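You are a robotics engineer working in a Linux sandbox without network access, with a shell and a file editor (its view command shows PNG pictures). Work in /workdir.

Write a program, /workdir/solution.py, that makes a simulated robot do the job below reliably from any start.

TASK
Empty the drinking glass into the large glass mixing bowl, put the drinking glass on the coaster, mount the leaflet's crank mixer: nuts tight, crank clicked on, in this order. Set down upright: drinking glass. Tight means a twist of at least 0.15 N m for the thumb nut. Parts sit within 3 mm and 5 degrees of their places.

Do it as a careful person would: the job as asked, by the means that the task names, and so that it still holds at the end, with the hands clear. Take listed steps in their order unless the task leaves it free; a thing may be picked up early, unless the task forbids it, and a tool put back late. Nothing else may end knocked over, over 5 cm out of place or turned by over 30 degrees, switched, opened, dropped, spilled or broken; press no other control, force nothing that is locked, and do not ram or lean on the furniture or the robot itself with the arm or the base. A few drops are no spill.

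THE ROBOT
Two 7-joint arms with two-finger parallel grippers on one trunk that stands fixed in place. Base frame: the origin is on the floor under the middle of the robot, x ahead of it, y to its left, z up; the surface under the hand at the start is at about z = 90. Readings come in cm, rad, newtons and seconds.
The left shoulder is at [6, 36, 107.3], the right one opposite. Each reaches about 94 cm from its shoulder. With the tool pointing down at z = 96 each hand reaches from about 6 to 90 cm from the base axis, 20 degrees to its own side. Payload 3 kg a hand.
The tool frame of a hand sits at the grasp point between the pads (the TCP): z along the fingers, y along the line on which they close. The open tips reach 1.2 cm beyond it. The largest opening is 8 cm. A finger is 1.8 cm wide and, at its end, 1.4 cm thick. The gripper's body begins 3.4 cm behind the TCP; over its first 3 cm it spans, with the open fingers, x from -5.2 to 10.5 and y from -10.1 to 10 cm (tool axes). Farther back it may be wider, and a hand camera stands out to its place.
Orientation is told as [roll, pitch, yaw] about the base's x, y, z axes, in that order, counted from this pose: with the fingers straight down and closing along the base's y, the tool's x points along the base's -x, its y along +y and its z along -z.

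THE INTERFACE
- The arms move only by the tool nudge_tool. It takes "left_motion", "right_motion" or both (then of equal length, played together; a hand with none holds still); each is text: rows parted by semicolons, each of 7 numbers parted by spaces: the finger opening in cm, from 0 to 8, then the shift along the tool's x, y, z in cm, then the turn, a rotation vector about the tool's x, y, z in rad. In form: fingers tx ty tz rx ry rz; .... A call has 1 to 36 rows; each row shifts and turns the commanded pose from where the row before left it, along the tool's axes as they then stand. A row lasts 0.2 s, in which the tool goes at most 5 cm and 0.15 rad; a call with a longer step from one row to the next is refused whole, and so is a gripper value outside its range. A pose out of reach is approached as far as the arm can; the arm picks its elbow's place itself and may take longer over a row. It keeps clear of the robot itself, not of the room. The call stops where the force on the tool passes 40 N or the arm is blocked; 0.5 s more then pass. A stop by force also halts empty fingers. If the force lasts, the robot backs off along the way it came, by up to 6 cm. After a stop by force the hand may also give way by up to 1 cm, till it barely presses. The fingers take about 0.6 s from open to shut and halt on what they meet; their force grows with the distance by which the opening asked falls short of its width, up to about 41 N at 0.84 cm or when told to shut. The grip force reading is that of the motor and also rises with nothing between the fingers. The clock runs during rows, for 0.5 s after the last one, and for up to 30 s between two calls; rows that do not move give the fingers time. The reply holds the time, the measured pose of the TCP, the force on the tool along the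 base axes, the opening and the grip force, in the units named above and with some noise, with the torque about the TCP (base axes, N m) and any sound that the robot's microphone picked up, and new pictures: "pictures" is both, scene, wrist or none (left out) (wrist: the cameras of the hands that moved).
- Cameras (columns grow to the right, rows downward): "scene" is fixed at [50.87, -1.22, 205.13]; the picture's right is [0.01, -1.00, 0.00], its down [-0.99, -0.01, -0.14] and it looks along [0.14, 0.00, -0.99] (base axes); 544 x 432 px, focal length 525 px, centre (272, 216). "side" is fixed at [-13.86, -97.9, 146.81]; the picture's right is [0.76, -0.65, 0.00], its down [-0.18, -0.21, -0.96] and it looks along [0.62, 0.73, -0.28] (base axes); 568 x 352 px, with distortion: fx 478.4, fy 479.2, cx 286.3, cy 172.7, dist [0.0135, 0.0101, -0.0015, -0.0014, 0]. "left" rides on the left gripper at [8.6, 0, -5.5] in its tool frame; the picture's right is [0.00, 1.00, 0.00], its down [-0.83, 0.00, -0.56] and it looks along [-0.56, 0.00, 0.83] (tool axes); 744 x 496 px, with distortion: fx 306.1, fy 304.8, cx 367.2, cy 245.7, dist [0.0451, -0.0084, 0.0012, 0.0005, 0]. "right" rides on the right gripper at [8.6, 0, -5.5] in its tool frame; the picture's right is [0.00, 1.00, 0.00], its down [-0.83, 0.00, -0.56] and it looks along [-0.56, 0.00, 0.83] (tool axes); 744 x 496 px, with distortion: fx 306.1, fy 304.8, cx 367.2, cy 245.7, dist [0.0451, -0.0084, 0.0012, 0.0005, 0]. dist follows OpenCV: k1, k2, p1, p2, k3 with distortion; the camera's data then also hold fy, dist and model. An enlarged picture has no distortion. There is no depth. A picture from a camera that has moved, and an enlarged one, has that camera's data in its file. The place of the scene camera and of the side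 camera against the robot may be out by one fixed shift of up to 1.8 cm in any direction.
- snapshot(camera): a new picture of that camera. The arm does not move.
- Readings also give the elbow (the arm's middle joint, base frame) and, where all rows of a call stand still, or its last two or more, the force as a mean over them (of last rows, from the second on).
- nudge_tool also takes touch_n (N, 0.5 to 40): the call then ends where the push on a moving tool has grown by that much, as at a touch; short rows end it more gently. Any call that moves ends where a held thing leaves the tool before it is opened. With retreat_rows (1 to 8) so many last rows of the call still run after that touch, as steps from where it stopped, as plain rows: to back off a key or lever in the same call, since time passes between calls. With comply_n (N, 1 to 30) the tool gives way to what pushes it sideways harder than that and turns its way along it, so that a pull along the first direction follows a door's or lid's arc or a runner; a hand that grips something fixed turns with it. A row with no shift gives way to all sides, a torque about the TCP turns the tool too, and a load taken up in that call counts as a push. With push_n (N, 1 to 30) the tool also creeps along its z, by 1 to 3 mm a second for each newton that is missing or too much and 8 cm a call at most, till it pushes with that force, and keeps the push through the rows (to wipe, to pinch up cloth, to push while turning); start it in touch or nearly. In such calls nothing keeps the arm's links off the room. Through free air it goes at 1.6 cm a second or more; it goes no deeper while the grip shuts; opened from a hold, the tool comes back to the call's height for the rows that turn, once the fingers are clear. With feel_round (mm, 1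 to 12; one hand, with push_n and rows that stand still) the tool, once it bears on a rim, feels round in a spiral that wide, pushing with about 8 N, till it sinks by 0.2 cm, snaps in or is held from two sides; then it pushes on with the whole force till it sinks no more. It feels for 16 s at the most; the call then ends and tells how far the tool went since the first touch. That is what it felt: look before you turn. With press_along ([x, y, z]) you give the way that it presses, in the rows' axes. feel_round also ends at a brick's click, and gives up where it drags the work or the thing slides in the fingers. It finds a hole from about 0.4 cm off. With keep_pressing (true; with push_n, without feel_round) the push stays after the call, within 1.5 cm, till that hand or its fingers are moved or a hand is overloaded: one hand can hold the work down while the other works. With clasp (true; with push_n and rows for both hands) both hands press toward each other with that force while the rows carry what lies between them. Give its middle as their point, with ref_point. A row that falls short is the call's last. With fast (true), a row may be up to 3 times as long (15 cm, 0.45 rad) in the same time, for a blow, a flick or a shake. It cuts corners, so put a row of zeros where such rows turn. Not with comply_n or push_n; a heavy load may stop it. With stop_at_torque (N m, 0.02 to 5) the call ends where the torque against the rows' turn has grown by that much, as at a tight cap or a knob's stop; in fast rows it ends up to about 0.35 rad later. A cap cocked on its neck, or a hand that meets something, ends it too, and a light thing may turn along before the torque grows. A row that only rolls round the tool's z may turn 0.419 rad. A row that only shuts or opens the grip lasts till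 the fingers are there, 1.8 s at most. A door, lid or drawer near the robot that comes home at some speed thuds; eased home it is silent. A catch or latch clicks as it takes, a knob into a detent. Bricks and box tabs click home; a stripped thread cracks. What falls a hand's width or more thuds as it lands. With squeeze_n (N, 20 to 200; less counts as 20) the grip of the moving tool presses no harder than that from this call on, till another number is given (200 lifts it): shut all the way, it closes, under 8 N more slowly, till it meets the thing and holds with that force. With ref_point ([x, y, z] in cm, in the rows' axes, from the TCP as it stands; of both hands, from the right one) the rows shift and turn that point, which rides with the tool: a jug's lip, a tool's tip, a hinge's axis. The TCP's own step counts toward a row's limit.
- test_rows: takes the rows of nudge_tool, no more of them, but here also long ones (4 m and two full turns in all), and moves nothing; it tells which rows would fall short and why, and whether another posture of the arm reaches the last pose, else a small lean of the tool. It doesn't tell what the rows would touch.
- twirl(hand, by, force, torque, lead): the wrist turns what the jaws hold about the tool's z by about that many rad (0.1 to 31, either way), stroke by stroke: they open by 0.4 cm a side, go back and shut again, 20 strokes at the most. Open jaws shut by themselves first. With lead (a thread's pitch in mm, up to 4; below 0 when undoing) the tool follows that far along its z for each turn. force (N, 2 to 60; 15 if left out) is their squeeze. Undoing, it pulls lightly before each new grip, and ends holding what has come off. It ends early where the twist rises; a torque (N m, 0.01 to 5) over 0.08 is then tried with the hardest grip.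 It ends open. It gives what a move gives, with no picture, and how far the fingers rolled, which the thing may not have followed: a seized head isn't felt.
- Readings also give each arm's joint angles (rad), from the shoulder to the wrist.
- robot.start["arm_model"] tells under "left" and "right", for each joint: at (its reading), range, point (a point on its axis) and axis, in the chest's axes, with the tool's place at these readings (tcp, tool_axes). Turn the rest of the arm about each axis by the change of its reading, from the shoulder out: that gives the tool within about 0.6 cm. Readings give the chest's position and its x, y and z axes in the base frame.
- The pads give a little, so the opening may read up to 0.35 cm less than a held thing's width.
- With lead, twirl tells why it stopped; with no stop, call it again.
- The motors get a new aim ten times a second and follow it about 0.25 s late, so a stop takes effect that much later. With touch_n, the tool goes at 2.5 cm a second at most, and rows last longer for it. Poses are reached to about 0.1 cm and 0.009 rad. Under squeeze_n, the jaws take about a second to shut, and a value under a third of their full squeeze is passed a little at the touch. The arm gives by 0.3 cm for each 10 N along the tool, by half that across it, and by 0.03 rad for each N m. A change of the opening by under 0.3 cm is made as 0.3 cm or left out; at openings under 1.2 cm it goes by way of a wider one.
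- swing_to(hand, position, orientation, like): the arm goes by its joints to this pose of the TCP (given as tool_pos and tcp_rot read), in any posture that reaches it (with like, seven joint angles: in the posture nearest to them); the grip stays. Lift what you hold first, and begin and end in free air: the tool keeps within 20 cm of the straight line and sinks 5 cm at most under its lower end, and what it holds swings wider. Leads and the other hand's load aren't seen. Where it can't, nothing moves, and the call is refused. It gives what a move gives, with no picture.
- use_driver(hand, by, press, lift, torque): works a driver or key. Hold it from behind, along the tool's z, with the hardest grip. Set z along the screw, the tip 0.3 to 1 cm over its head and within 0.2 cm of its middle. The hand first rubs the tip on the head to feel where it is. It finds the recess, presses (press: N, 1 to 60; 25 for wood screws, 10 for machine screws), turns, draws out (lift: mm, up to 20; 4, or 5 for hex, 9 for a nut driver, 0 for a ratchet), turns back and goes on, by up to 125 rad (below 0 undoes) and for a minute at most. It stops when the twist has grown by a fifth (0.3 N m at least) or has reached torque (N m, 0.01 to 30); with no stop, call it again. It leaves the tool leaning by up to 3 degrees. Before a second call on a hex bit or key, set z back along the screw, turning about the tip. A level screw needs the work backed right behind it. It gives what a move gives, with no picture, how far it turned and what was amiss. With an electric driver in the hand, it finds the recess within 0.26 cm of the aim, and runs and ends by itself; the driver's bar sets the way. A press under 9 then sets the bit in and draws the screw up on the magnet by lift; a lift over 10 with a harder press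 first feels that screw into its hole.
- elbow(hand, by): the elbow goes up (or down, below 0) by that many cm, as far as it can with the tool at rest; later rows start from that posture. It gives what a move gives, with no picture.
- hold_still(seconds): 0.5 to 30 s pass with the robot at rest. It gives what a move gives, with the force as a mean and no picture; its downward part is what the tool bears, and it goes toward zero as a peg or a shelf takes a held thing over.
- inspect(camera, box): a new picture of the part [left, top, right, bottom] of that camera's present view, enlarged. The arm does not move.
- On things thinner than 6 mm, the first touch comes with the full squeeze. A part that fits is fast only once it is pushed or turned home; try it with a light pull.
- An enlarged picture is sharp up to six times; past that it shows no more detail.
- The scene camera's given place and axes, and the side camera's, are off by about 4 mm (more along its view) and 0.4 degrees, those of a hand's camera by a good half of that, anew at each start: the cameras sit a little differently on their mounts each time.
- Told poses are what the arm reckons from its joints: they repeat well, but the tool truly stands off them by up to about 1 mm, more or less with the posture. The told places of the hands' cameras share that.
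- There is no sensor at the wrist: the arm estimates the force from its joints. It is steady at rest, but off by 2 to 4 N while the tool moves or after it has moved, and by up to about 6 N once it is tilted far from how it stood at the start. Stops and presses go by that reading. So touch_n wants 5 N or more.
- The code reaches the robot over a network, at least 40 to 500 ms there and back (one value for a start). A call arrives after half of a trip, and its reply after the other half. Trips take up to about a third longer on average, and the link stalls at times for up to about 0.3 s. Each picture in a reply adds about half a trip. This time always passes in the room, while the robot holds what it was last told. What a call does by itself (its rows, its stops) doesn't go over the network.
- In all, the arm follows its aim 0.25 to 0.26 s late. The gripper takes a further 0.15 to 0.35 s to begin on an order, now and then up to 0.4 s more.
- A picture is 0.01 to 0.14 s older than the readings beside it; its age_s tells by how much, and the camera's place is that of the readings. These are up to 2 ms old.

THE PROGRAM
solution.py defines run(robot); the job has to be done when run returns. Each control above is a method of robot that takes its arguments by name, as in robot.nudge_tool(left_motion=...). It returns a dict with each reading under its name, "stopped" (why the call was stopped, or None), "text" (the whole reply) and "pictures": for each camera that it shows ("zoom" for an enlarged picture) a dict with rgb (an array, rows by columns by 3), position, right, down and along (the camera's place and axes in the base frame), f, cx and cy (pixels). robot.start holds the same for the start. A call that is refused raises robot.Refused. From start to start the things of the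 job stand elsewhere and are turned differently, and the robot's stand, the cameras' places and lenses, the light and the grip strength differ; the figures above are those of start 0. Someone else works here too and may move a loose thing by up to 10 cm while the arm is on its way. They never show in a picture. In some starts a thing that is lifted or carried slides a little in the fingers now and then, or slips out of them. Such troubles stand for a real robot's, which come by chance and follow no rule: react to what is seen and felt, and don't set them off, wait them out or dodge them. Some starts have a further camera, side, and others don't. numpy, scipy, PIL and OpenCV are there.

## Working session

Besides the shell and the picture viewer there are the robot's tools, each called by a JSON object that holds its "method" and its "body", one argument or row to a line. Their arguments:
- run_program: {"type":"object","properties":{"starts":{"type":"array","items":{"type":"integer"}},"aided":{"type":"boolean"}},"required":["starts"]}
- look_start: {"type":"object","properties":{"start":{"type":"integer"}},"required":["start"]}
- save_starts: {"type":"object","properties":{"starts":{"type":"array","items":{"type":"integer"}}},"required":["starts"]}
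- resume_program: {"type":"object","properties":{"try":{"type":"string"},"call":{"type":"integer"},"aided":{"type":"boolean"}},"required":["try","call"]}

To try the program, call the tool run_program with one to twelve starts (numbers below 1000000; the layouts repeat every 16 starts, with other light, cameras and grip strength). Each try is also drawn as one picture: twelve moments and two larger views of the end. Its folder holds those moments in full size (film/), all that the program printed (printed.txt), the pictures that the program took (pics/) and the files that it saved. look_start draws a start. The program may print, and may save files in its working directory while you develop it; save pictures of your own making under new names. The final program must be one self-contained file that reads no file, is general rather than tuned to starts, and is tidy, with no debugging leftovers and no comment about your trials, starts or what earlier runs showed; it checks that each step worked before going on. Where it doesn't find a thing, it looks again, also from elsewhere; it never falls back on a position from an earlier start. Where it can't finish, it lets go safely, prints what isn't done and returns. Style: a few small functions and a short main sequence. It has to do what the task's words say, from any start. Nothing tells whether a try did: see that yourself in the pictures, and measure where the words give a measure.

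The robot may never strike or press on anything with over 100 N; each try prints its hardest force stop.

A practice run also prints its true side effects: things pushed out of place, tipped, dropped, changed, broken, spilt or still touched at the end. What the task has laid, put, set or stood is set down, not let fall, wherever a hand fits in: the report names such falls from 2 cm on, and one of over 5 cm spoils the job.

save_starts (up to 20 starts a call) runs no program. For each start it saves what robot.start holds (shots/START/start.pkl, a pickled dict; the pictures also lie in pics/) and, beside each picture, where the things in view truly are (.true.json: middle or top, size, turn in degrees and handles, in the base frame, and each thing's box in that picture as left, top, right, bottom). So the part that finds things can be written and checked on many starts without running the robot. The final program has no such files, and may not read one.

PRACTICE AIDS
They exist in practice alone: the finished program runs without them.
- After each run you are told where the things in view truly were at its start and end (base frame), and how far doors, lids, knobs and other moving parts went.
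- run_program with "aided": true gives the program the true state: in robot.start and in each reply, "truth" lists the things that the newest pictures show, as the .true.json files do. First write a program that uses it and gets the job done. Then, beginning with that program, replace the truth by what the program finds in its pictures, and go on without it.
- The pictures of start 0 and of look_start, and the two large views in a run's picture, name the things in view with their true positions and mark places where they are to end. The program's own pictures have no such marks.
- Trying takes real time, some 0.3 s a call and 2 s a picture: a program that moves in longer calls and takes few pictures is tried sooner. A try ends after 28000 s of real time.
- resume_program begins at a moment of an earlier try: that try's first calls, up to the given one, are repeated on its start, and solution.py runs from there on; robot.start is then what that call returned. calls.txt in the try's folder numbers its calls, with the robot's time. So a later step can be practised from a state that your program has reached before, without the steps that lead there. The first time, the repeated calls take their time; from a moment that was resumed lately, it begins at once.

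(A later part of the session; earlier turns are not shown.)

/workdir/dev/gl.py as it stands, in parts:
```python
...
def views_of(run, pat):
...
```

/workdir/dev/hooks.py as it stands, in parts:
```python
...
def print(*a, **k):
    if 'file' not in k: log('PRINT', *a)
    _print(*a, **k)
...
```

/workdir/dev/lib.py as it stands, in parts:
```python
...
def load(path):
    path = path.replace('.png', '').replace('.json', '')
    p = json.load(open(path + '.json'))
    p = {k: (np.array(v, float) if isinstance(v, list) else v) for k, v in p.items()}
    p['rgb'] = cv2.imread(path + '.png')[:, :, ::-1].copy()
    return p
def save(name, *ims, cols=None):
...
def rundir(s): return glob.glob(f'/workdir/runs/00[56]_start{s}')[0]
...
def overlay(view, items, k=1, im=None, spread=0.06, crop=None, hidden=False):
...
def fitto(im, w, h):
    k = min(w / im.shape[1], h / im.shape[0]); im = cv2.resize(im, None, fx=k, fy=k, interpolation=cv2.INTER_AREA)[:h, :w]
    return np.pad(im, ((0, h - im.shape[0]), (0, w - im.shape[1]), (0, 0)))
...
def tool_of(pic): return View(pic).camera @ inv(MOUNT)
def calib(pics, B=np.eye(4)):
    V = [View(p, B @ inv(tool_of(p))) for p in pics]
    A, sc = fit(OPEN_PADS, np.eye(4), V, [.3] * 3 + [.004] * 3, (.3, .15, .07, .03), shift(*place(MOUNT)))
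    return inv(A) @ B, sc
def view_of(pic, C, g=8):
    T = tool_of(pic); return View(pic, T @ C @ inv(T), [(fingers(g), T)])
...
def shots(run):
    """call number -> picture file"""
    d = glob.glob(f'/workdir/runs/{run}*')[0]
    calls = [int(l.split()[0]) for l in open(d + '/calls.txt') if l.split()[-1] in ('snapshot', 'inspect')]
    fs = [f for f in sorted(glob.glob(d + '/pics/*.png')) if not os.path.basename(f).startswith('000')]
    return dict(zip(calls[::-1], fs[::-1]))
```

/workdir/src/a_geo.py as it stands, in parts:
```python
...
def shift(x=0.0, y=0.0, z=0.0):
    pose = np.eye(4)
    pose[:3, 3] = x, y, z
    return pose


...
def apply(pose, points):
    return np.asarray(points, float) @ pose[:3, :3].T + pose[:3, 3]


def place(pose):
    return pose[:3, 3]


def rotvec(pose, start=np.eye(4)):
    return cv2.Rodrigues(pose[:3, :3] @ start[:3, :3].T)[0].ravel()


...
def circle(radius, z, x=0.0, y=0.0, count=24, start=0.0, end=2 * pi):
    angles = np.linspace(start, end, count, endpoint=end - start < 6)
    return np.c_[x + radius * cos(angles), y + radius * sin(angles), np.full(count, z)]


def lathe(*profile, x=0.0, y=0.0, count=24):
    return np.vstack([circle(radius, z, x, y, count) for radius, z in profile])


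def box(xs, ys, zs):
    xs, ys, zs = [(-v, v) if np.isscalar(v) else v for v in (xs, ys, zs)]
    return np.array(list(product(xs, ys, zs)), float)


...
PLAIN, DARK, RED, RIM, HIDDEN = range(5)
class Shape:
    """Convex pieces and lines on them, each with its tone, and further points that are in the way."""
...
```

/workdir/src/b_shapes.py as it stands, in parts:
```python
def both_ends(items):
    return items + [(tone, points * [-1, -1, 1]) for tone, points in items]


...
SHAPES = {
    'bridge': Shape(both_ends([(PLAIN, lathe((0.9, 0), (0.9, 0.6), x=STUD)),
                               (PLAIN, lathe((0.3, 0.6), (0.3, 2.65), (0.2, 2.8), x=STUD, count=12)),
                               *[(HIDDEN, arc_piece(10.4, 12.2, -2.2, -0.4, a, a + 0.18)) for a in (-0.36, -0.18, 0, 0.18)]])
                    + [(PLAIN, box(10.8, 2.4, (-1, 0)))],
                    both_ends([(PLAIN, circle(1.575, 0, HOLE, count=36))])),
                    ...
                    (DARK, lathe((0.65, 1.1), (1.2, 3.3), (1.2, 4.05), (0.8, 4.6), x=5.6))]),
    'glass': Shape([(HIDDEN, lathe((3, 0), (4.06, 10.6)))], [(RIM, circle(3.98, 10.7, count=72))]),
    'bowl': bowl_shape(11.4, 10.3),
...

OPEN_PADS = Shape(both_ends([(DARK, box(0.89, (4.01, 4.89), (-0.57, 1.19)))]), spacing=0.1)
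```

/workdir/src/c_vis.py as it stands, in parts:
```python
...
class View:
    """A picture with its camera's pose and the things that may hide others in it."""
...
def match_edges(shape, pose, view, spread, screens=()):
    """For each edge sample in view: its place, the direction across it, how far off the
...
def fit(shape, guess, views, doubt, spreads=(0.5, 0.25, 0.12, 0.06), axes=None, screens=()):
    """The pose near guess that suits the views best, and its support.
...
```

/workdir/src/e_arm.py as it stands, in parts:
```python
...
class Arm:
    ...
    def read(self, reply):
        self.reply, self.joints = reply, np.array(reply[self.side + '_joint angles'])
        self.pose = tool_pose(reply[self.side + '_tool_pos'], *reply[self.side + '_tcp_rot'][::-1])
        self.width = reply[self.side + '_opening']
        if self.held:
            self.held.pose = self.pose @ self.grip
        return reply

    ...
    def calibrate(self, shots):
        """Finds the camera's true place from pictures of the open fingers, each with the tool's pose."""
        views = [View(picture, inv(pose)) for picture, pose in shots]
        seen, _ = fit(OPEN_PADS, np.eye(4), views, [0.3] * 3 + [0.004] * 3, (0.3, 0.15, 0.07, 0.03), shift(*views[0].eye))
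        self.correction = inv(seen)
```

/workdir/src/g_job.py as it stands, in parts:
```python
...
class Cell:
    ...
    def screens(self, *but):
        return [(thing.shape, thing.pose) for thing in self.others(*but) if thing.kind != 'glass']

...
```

View /workdir/pics/m.png

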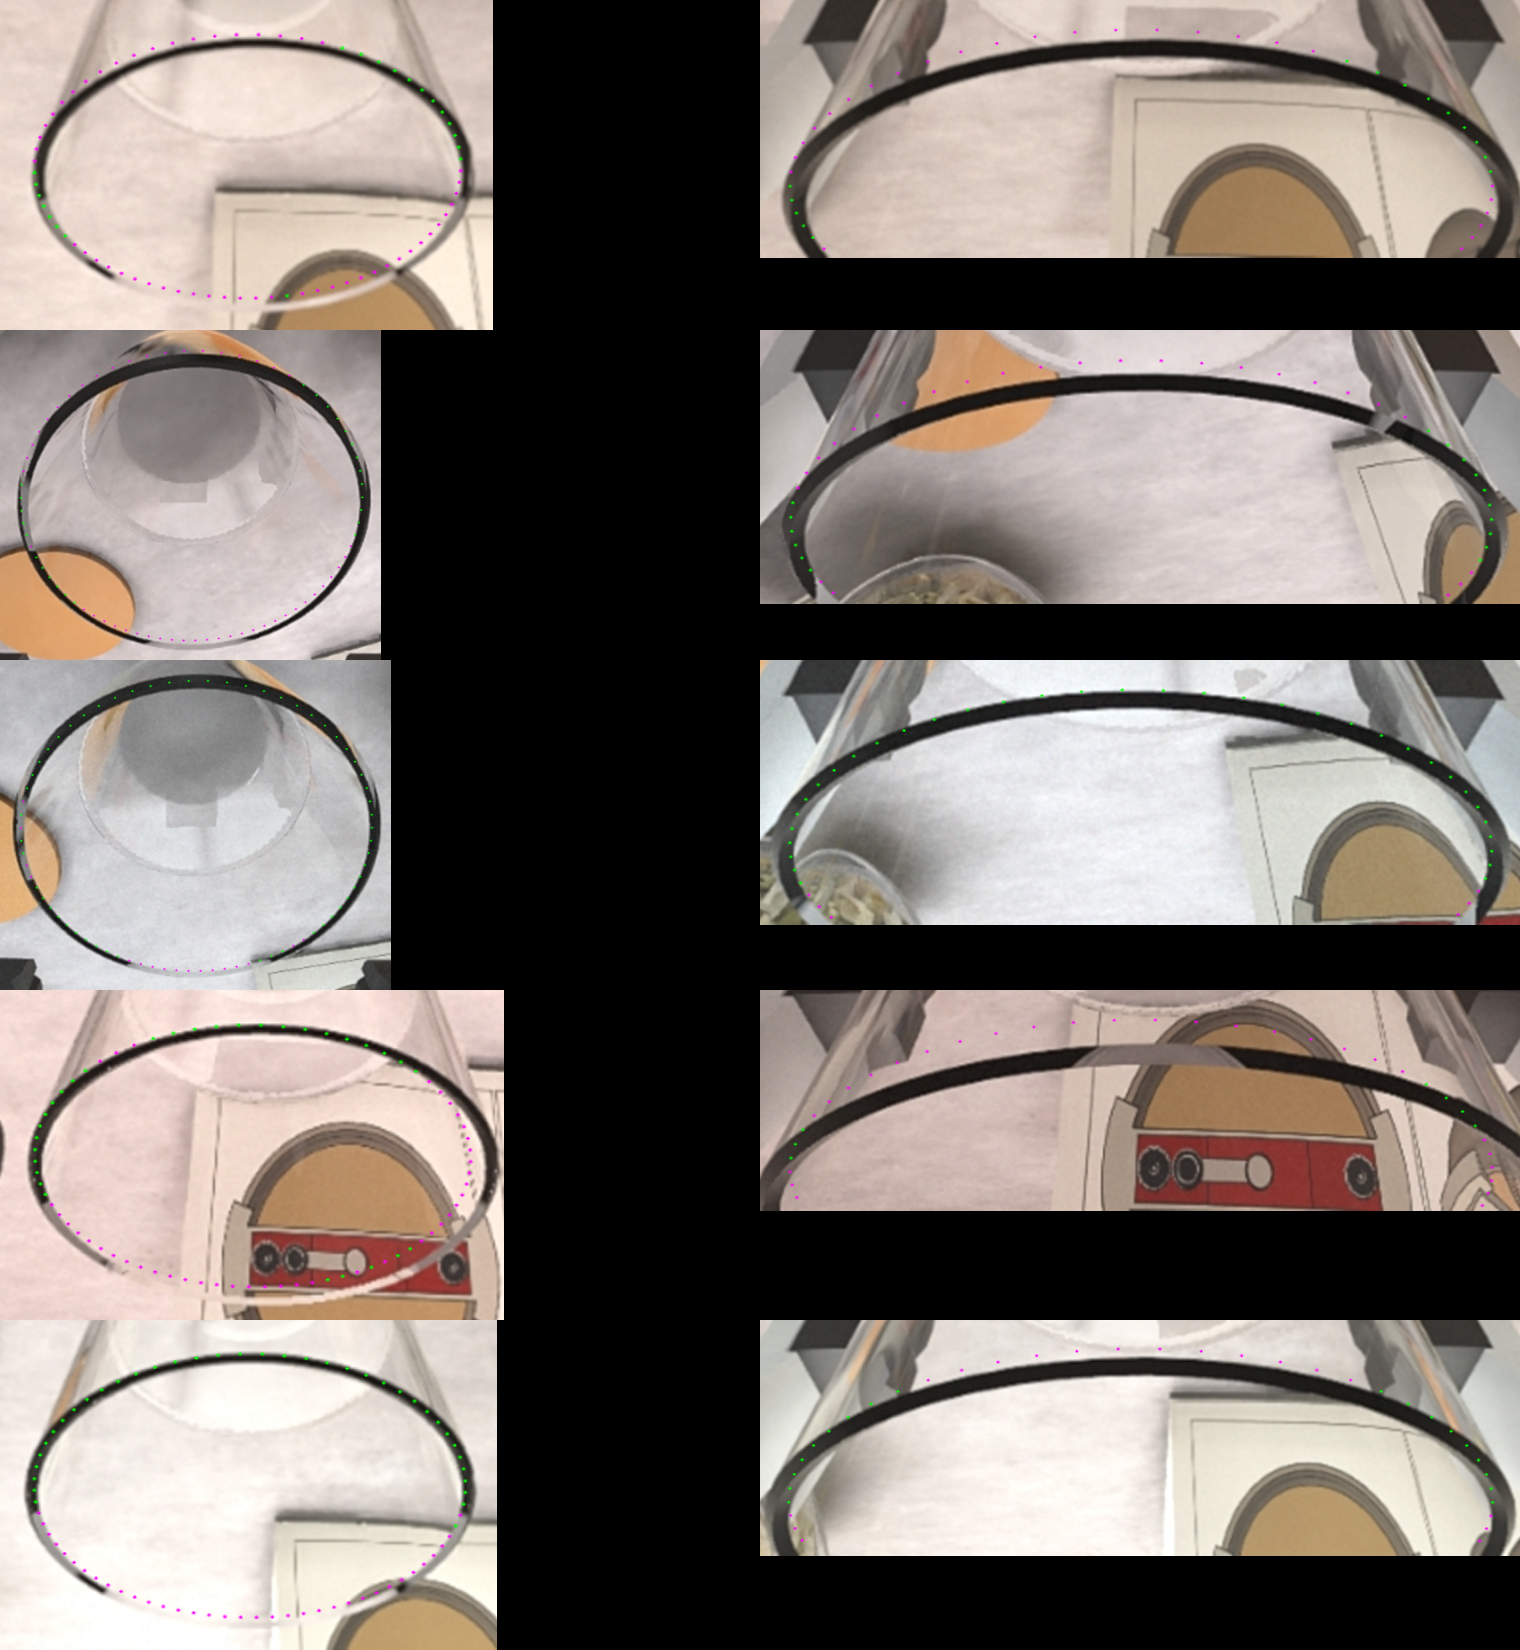

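```bash
cd /workdir/dev; cat > gl2.py <<'E'
from gl import *
sh = Shape([(HIDDEN, lathe((3, 0), (4.06, 10.6)))], [(RIM, circle(4.0, 10.8, count=72))])
ims = []
for run in ('015_start12', '016_start0', '016_start2', '016_start5', '016_start9'):
    st = pickle.load(open(sorted(glob.glob(f'/workdir/runs/{run}/state_*.pkl'))[0], 'rb'))
    print(run, [(a['side'], place(a['correction']).round(2), np.degrees(rotvec(a['correction'])).round(2)) for a in st['arms']])
    V = views_of(run, 'meas glass|held glass')[:3]
    for n, tag, v, true in V[:2]:
        P, sc = fit(sh, shift(*true[:2], 90), [v], [.6, .6, .6, .001, .001, .1])
        print('   ', n, f'{sc:.2f}', (place(P) - [*true[:2], 90]).round(2), v.focal, v.centre, v.lens)
    v = V[0][2]; S = shots(run); T = v.screens[0][1]; v.screens = []
    ims.append(fitto(overlay(v, [(OPEN_PADS, T)], k=4, crop=30), 1500, 330))
save('m', *ims, cols=1)
E
OMP_NUM_THREADS=1 python gl2.py
```

```text
015_start12 [('left', array([-0.08,  0.03, -0.16]), array([ 0.  , -0.02, -0.01])), ('right', array([ 0.21, -0.12, -0.07]), array([ 0.01,  0.  , -0.  ]))]
    21 0.49 [0.11 0.1  0.  ] [306.1 304.8] [366.7 245.2] [ 0.045 -0.008  0.001  0.001  0.   ]
    24 0.71 [0.05 0.13 0.04] [306.1 304.8] [366.7 245.2] [ 0.045 -0.008  0.001  0.001  0.   ]
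016_start0 [('left', array([ 0.17, -0.11, -0.3 ]), array([ 0.01, -0.03,  0.01])), ('right', array([ 0.28, -0.05, -0.21]), array([ 0.03, -0.01, -0.02]))]
    21 0.74 [ 0.18 -0.05 -0.03] [306.1 304.8] [366.7 245.2] [ 0.045 -0.008  0.001  0.001  0.   ]
    24 0.67 [ 0.16 -0.06  0.  ] [306.1 304.8] [366.7 245.2] [ 0.045 -0.008  0.001  0.001  0.   ]
016_start2 [('left', array([ 0.08, -0.01, -0.39]), array([-0.02, -0.04,  0.02])), ('right', array([ 0.07, -0.28, -0.09]), array([ 0.09, -0.01,  0.  ]))]
    21 0.68 [ 0.02  0.   -0.01] [306.1 304.8] [366.7 245.2] [ 0.045 -0.008  0.001  0.001  0.   ]
    24 0.65 [-0.02  0.01  0.01] [306.1 304.8] [366.7 245.2] [ 0.045 -0.008  0.001  0.001  0.   ]
016_start5 [('left', array([-0.07,  0.38, -0.01]), array([-0.05, -0.01, -0.02])), ('right', array([-0.13,  0.04,  0.05]), array([-0.05, -0.  ,  0.03]))]
    21 0.48 [-0.31  0.21  0.3 ] [306.1 304.8] [366.7 245.2] [ 0.045 -0.008  0.001  0.001  0.   ]
    24 0.49 [-0.12  0.06  0.24] [306.1 304.8] [366.7 245.2] [ 0.045 -0.008  0.001  0.001  0.   ]
016_start9 [('left', array([ 0.25,  0.08, -0.37]), array([-0.01, -0.02, -0.  ])), ('right', array([-0.1 , -0.08,  0.06]), array([-0.  , -0.01,  0.01]))]
    21 0.49 [-0.02  0.01  0.03] [306.1 304.8] [366.7 245.2] [ 0.045 -0.008  0.001  0.001  0.   ]
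    24 0.69 [-0.02  0.    0.07] [306.1 304.8] [366.7 245.2] [ 0.045 -0.008  0.001  0.001  0.   ]
```

View /workdir/pics/m.png

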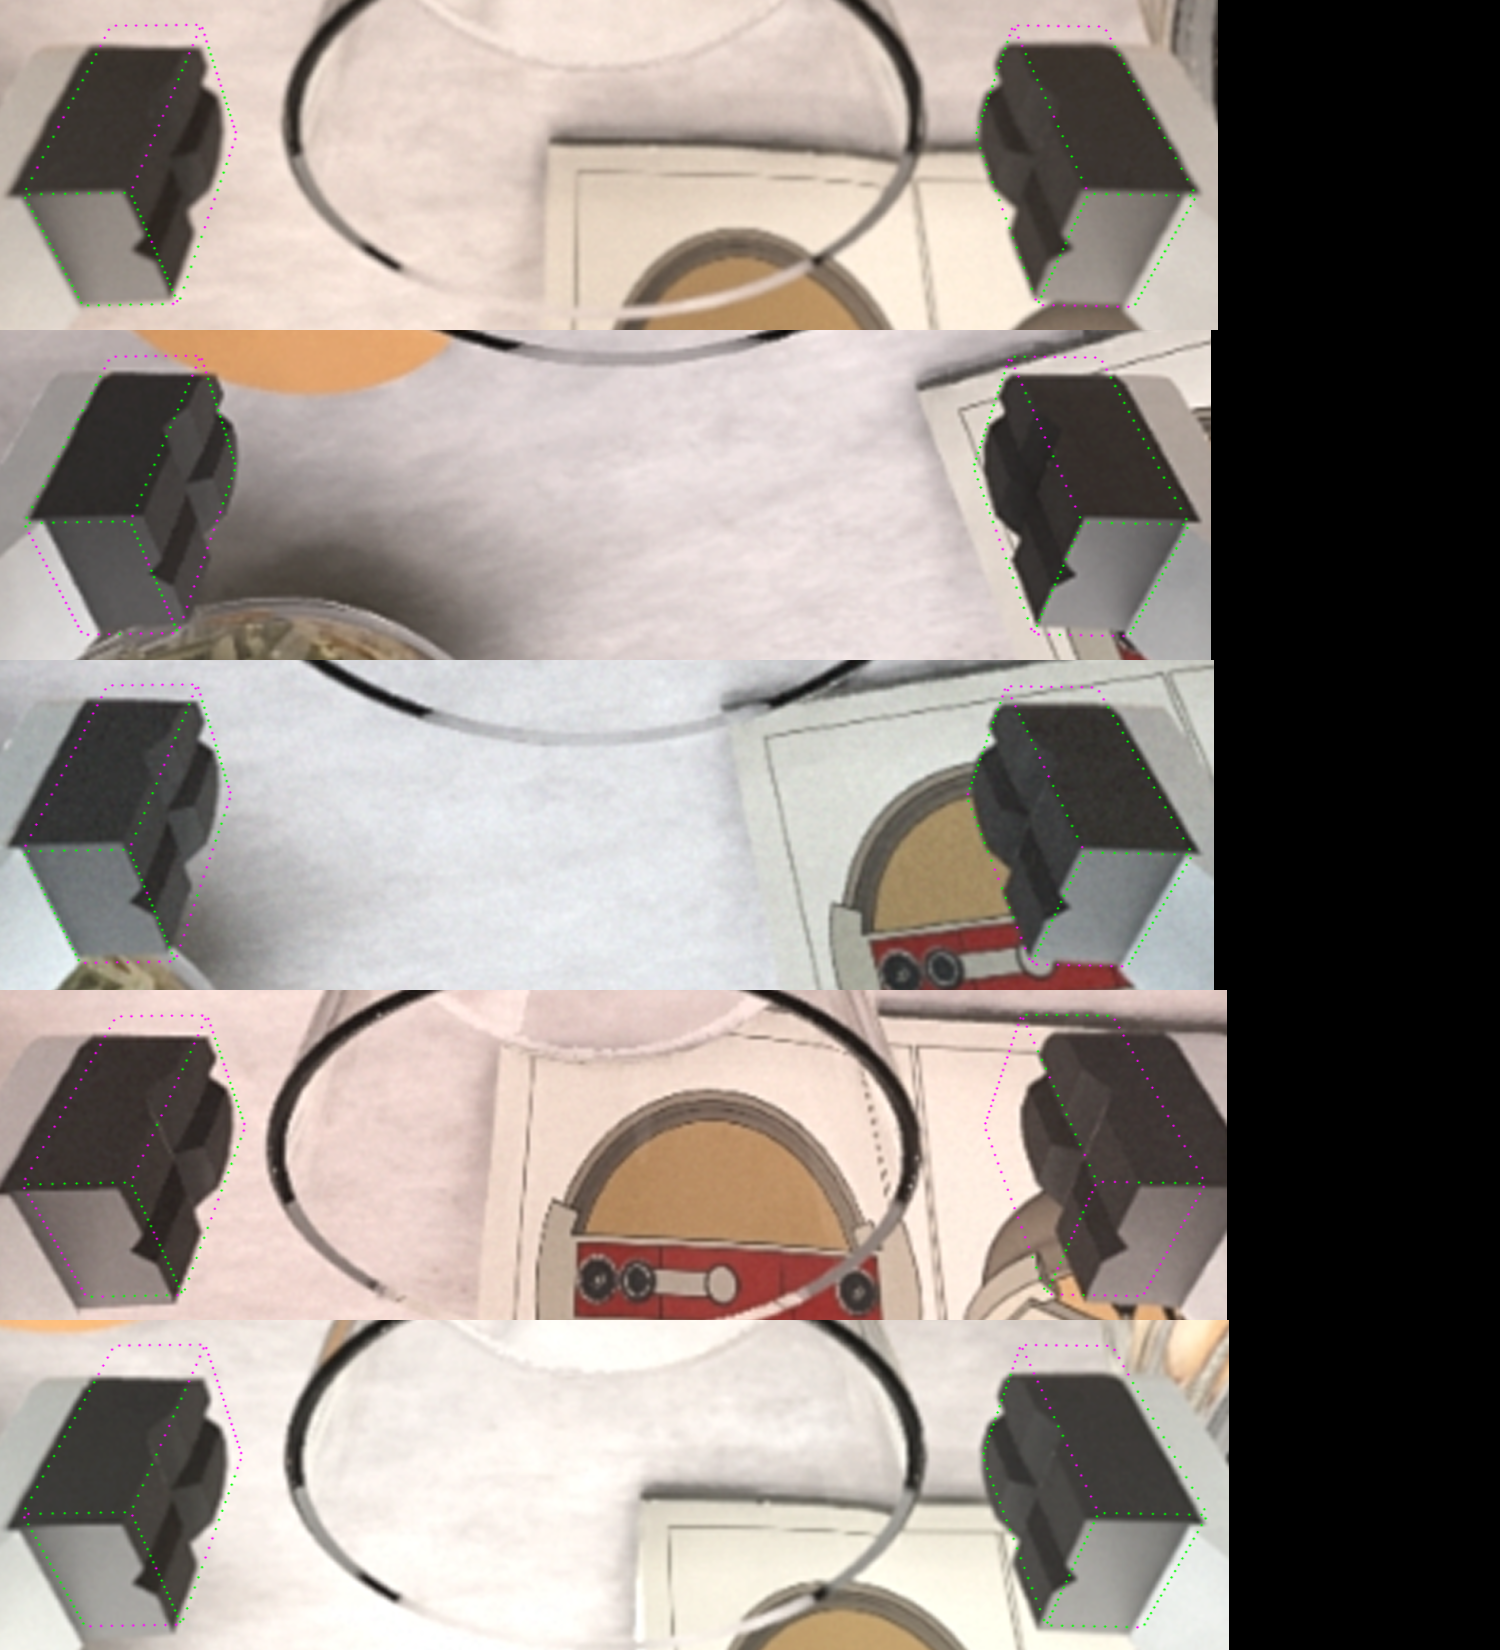

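```bash
cd /workdir/dev; cat > cal6.py <<'E'
from lib import *
def pads(yo, zb, zt):
    s = Shape(both_ends([(DARK, box((0.89, 0.9), (4.2, yo), (zb, zt)))][:1]) [:1] + [(DARK, box((0.89, 0.9), (-4.2, -yo), (zb, zt)))], spacing=0.05)
    s.tones[abs(s.edges[:, 1]) < 4.25] = HIDDEN
    return s
cams = {}
for s in range(16):
    fs = sorted(glob.glob(rundir(s) + '/pics/*.png'))[5:]
    for side in ('left', 'right'):
        P = [load(f) for f in fs if side in os.path.basename(f)][:4]
        cams[s, side] = [View(p, inv(tool_of(p))) for p in P]
def cal(sh, V): return fit(sh, np.eye(4), V, [.3] * 3 + [.004] * 3, (.5, .25, .12, .06, .03), shift(*V[0].eye))
yo, zb, zt = 4.92, -0.58, 0.95
for it in range(3):
    sh = pads(yo, zb, zt); R = []; E = []
    for k, V in cams.items():
        A, sc = cal(sh, V); R.append([*place(inv(A)), *np.degrees(rotvec(inv(A))), sc])
        m = np.vstack([match_edges(sh, A, v, .03) for v in V]); p = apply(inv(A), m[:, :3]); ok = m[:, 7] > .5
        E.append([np.median(m[ok & c, 6]) for c in (abs(p[:, 1]) > yo - .01, p[:, 2] < zb + .01, p[:, 2] > zt - .01)])
    R = np.array(R); print((yo, zb, zt), 'mean', R.mean(0), 'sd', R.std(0), 'min score', R[:, 6].min(), 'resid', np.nanmean(E, 0), np.nanstd(E, 0))
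    zt += np.nanmean(E, 0)[2] / .8; zb -= np.nanmean(E, 0)[1] / .87
C1 = pickle.load(open('cal1.pkl', 'rb'))
D = []
for k, r in zip(cams, R):
    if k in C1:
        M, x = C1[k]; D.append(r[:3] - x[:3]); print(k, r.round(2), x[:3].round(2), np.degrees(x[3:6]).round(2))
print(np.mean(D, 0), np.std(D, 0))
E
OMP_NUM_THREADS=1 python cal6.py; sed -n 1,48p cal1.py
```

```text
(4.92, -0.58, 0.95) mean [ 0.025 -0.002 -0.079 -0.001  0.01   0.001  0.777] sd [0.146 0.119 0.192 0.037 0.014 0.023 0.08 ] min score 0.4936291954786955 resid [ 0.    -0.006 -0.033] [0.001 0.004 0.019]
(4.92, np.float64(-0.5735550979906509), np.float64(0.909195995213037)) mean [ 0.028  0.001 -0.083 -0.011  0.001  0.01   0.793] sd [0.141 0.122 0.191 0.077 0.013 0.053 0.083] min score 0.5259532914229242 resid [-0.    -0.001 -0.002] [0.001 0.003 0.019]
(4.92, np.float64(-0.5720433386307884), np.float64(0.9068255003840675)) mean [ 0.028  0.001 -0.082 -0.011 -0.002  0.01   0.793] sd [0.141 0.122 0.191 0.078 0.013 0.053 0.084] min score 0.5272302697885909 resid [-0. -0.  0.] [0.001 0.003 0.019]
(0, 'left') [ 0.24 -0.07 -0.33 -0.04 -0.01  0.04  0.81] [ 0.19 -0.04 -0.23] [-0.15 -0.13  0.25]
(0, 'right') [ 0.27 -0.11 -0.26  0.04 -0.01 -0.01  0.83] [ 0.21 -0.18 -0.09] [ 0.   -0.11 -0.39]
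(2, 'left') [ 0.17 -0.03 -0.34 -0.05 -0.02  0.05  0.84] [ 0.18 -0.02 -0.17] [-0.13 -0.25  0.28]
(2, 'right') [-0.04 -0.24 -0.07  0.15 -0.01 -0.07  0.82] [ 0.05 -0.19 -0.12] [ 0.2  -0.05  0.2 ]
(3, 'left') [ 0.21  0.11 -0.29  0.02  0.   -0.03  0.81] [ 0.1   0.1  -0.03] [ 0.05 -0.18 -0.01]
(3, 'right') [ 0.14 -0.02  0.18 -0.02  0.02  0.02  0.81] [0.13 0.   0.08] [-0.23  0.29  0.24]
[ 0.021 -0.004 -0.092] [0.06  0.037 0.127]
from lib import *
from scipy.optimize import least_squares
# bundle adjustment of the mount from table features
sift = cv2.SIFT_create(3000, contrastThreshold=0.006)
res = {}
for s in (0, 2, 3):
  for side in ('left', 'right'):
    d = f'/workdir/runs/014_start{s}'
    fs = sorted(glob.glob(d + f'/pics/*_{side}.png'))[3:]
    keys = ((0, 60), (90, 60), (170, 60), (-90, 60), (0, 90), (-45, 45))
    pics = [load(f) for f in fs]; tools = []
    for az, el in keys:
        p, R = pickle.load(open(d + f'/pose_{side}_{az}_{el}.pkl', 'rb')); T = np.eye(4); T[:3, :3] = R; T[:3, 3] = p; tools.append(T)
    M = np.mean([mount_of(p, T) for p, T in zip(pics, tools)], 0)
    tools = [View(p).camera @ inv(M) for p in pics]
    # dense table-plane matching on rectified patches
    sg = 1 if side == 'left' else -1
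    ppc = 12; xs = np.arange(26, 46, 1 / ppc); ys = np.arange(22 * sg - 14, 22 * sg + 14, 1 / ppc)
    G = np.stack([*np.meshgrid(xs, ys, indexing='ij'), np.full((len(xs), len(ys)), 90.)], -1)
    V = [View(p, screens=[(fingers(8), T)]) for p, T in zip(pics, tools)]
    maps = []
    for v in V:
        m = v.sample(v.project(G)).mean(2); m = cv2.GaussianBlur(m, None, 1) - cv2.GaussianBlur(m, None, 6)
        ok = v.sees(G.reshape(-1, 3)).reshape(m.shape); maps.append((m, ok))
    obs = []
    h = 20; r = 12
    for i in range(h + r, len(xs) - h - r, 24):
        for j in range(h + r, len(ys) - h - r, 24):
            m0, ok0 = maps[4]
            if not ok0[i - h:i + h, j - h:j + h].all(): continue
            for k in (0, 1, 2, 3, 5):
                m, ok = maps[k]
                if not ok[i - h - r:i + h + r, j - h - r:j + h + r].all(): continue
                c = cv2.matchTemplate(m[i - h - r:i + h + r, j - h - r:j + h + r], m0[i - h:i + h, j - h:j + h], cv2.TM_CCOEFF_NORMED)
                a, b = np.unravel_index(c.argmax(), c.shape)
                if c.max() < .6 or min(a, b) == 0 or max(a, b) == 2 * r: continue
                da = (c[a - 1, b] - c[a + 1, b]) / 2 / (c[a - 1, b] + c[a + 1, b] - 2 * c[a, b]); db = (c[a, b - 1] - c[a, b + 1]) / 2 / (c[a, b - 1] + c[a, b + 1] - 2 * c[a, b])
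                obs.append((k, G[i, j], G[i, j] + [(a + da - r) / ppc, (b + db - r) / ppc, 0]))
    def hit(k, P, x):
        C = tools[k] @ about(place(M), shift(*x[:3]) @ turn(x[3:6])) @ inv(tools[k])
        e = apply(C, V[k].eye); dd = apply(C, P) - e
        return (e + dd * ((90 + x[6] - e[2]) / dd[:, 2])[:, None])[:, :2]
    K = np.array([o[0] for o in obs]); A = np.array([o[1] for o in obs]); B = np.array([o[2] for o in obs])
    def f(x): return np.concatenate([(hit(4, A[K == k], x) - hit(k, B[K == k], x)).ravel() for k in set(K)])
    o = least_squares(f, np.zeros(7), loss='soft_l1', f_scale=0.03)
    print(s, side, np.bincount(K), 'rms0 %.3f rms %.3f' % (np.median(abs(f(np.zeros(7)))), np.median(abs(o.fun))), o.x[:3], np.degrees(o.x[3:6]), 'table', o.x[6].round(2), 'mount', place(M))
    res[s, side] = (M, o.x)
pickle.dump(res, open('cal1.pkl', 'wb'))
```

```bash
cd /workdir/dev; python - <<'E'
s=open('cal6.py').read()
s=s[:s.index('yo, zb, zt = 4.92')]+'''
sh = pads(4.88, -0.56, 0.92); R = []; ims = []
for k, V in cams.items():
    A, sc = cal(sh, V); R.append([*place(inv(A)), *np.degrees(rotvec(inv(A))), sc]); ims.append(fitto(overlay(V[1], [(sh, A)], k=4, crop=40), 1500, 270))
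    R[-1].append(np.std([place(cal(sh, [v])[0]) for v in V], 0).max())
R = np.array(R); print(R.mean(0), R.std(0)); o = R[:, 6].argsort(); print(R[o[:5]], [list(cams)[i] for i in o[:5]]); print(R[10:12], np.sort(R[:, 7]))
save('m', *[ims[i] for i in (*o[:4], 11)], cols=1)
'''
open('cal7.py','w').write(s)
E
OMP_NUM_THREADS=1 python cal7.py
```

```text
[-0.009 -0.012 -0.043 -0.005  0.008  0.007  0.807  0.013] [0.151 0.124 0.208 0.072 0.012 0.049 0.053 0.034]
[[-0.119  0.233  0.104 -0.107  0.002  0.037  0.524  0.002]
 [-0.144 -0.044  0.229 -0.018  0.027  0.017  0.778  0.006]
 [ 0.192 -0.008 -0.188  0.106  0.009 -0.074  0.783  0.005]
 [-0.169 -0.071  0.036  0.104  0.003 -0.064  0.796  0.002]
 [-0.26  -0.021  0.162  0.034  0.017 -0.017  0.796  0.013]] [(5, 'right'), (1, 'right'), (7, 'right'), (10, 'right'), (8, 'right')]
[[-0.121  0.369  0.019 -0.05   0.    -0.017  0.827  0.007]
 [-0.119  0.233  0.104 -0.107  0.002  0.037  0.524  0.002]] [0.001 0.001 0.001 0.001 0.001 0.001 0.001 0.002 0.002 0.002 0.002 0.002 0.002 0.002 0.002 0.003 0.003 0.003 0.003 0.003 0.003 0.004 0.005 0.006 0.006 0.007 0.007 0.013 0.036 0.05  0.073 0.184]
```

View /workdir/pics/m.png

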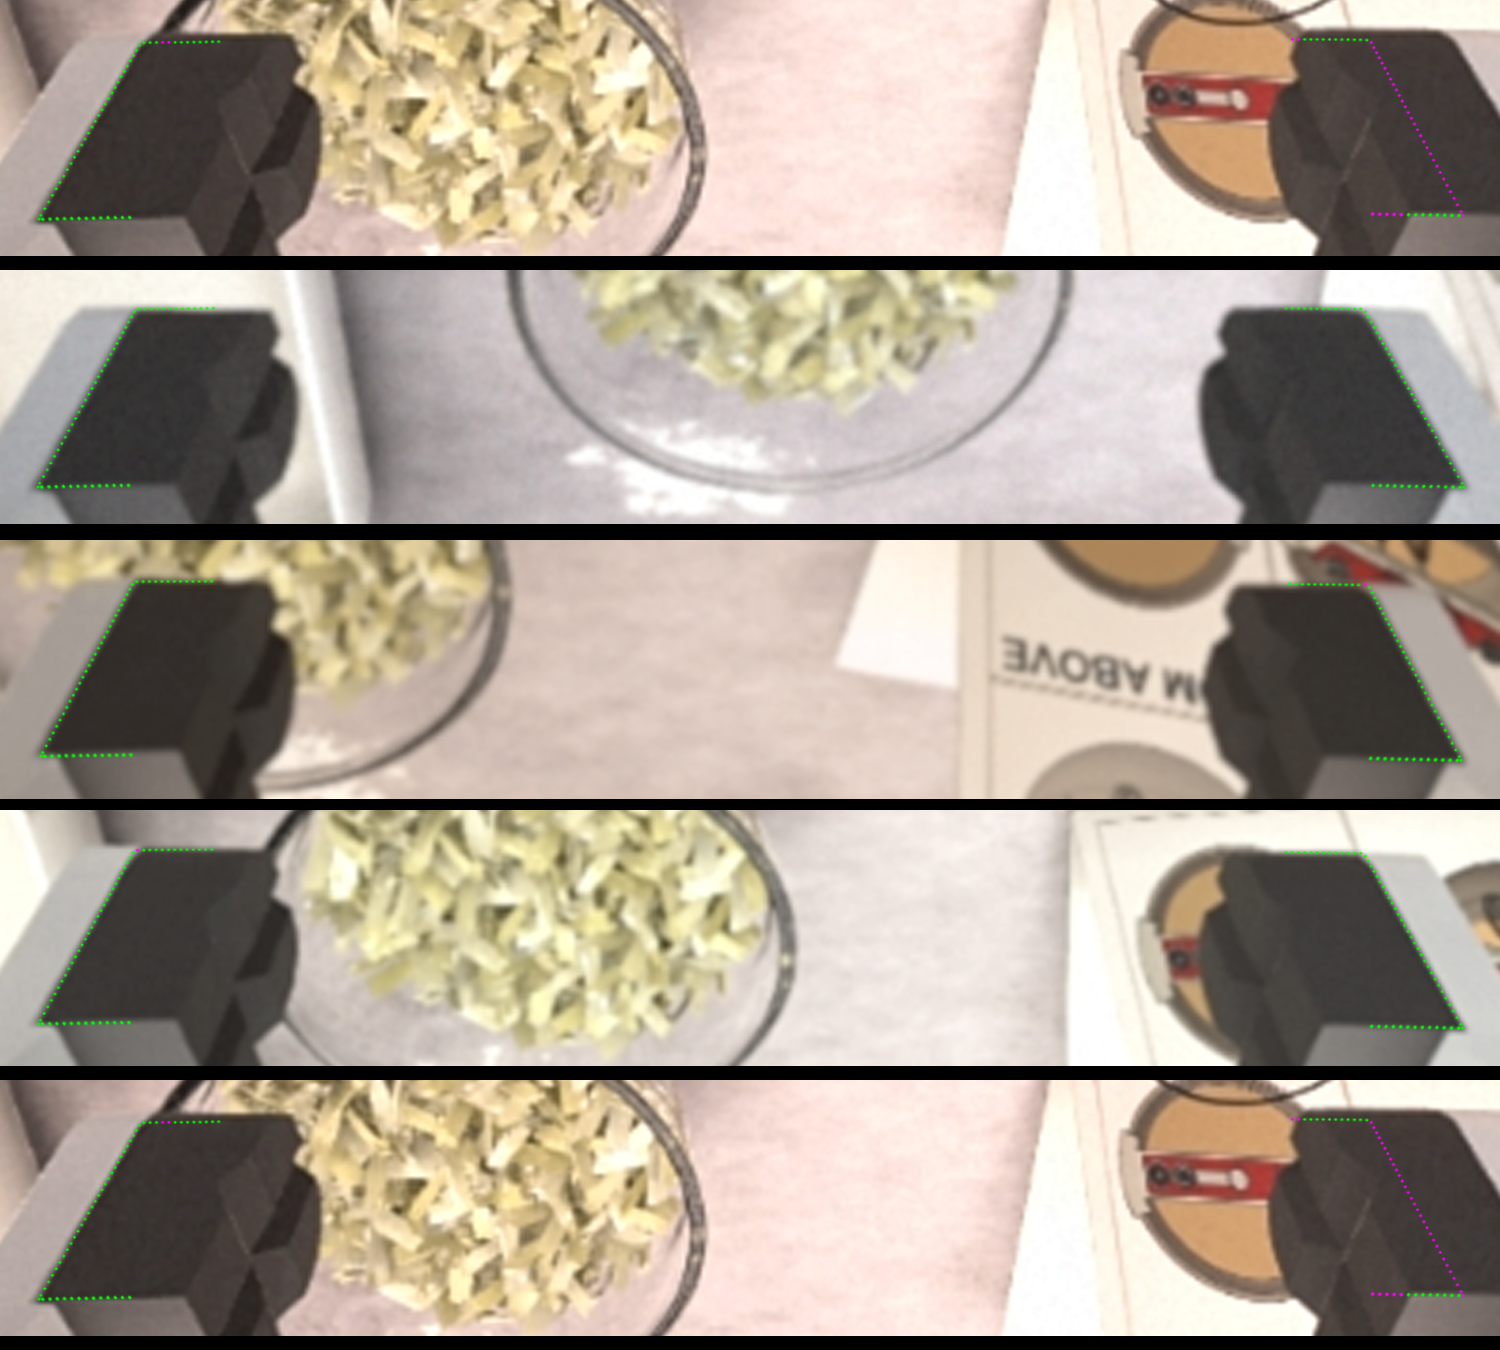

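```bash
cd /workdir; python - <<'E'
import re
p='src/b_shapes.py'; s=open(p).read()
s=s[:s.index('OPEN_PADS =')]+'''# The dark sides of the open pads that face the camera, without their ragged inner edges.
OPEN_PADS = Shape([(DARK, box((0.89, 0.9), (4.2 * side, 4.86 * side), (-0.56, 0.92))) for side in (1, -1)], spacing=0.05)
OPEN_PADS.tones[abs(OPEN_PADS.edges[:, 1]) < 4.25] = HIDDEN
'''
s=s.replace("[(RIM, circle(3.98, 10.7, count=72))]","[(RIM, circle(4.0, 10.8, count=72))]")
open(p,'w').write(s)
p='src/e_arm.py'; s=open(p).read()
s=s[:s.index("        seen, _ = fit(OPEN_PADS")]+'''        fits = [fit(OPEN_PADS, shift(*views[0].camera[:3, 2] * depth), views, [0.5] * 3 + [0.003] * 3,
                    (0.5, 0.25, 0.12, 0.06, 0.03), shift(*views[0].eye)) for depth in (0, -0.5, 0.5, -1, 1)]
        self.correction = inv(max(fits, key=lambda found: found[1])[0])
'''
open(p,'w').write(s)
E
cd dev; python - <<'E'
s=open('lib.py').read()
a=s.index("    A, sc = fit(OPEN_PADS"); b=s.index("    return inv(A) @ B")
s=s[:a]+"    A, sc = max([fit(OPEN_PADS, shift(*V[0].camera[:3, 2] * d), V, [.5] * 3 + [.003] * 3, (.5, .25, .12, .06, .03), shift(*V[0].eye)) for d in (0, -.5, .5, -1, 1)], key=lambda f: f[1])\n"+s[b:]
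open('lib.py','w').write(s)
E
cat > cal8.py <<'E'
from gl import *
R = []
for s in range(16):
    fs = sorted(glob.glob(rundir(s) + '/pics/*.png'))[5:]
    for side in ('left', 'right'):
        C, sc = calib([load(f) for f in fs if side in os.path.basename(f)][:4]); R.append([*place(C), sc])
R = np.array(R); print(R.mean(0), R.std(0), R[:, 3].min(), R[11])
for run in ('015_start12', '016_start0', '016_start2', '016_start5', '016_start9'):
    S = shots(run); C = calib([load(f) for n, f in S.items() if n < 19 and 'right' in os.path.basename(f)])[0]
    for n, tag, v, true in views_of(run, 'meas glass|held glass')[:2]:
        v = view_of(load(S[n]), C)
        P, sc = fit(SHAPES['glass'], shift(*true[:2], 90), [v], [.6, .6, .6, .001, .001, .1])
        print(run, n, f'{sc:.2f}', (place(P) - [*true[:2], 90]).round(2))
E
OMP_NUM_THREADS=1 python cal8.py
```

```text
[-0.055 -0.023 -0.012  0.814] [0.182 0.117 0.222 0.016] 0.7767614954217851 [-0.625 -0.09   0.43   0.807]
015_start12 21 0.49 [ 0.26  0.15 -0.09]
015_start12 24 0.71 [ 0.2   0.17 -0.05]
016_start0 21 0.74 [ 0.24 -0.15 -0.07]
016_start0 24 0.67 [ 0.21 -0.15 -0.03]
016_start2 21 0.68 [ 0.22 -0.   -0.12]
016_start2 24 0.65 [ 0.17  0.   -0.09]
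016_start5 21 0.48 [ 0.18  0.08 -0.07]
016_start5 24 0.55 [0.09 0.04 0.01]
016_start9 21 0.49 [ 0.01  0.09 -0.1 ]
016_start9 24 0.69 [ 0.01  0.08 -0.06]
```

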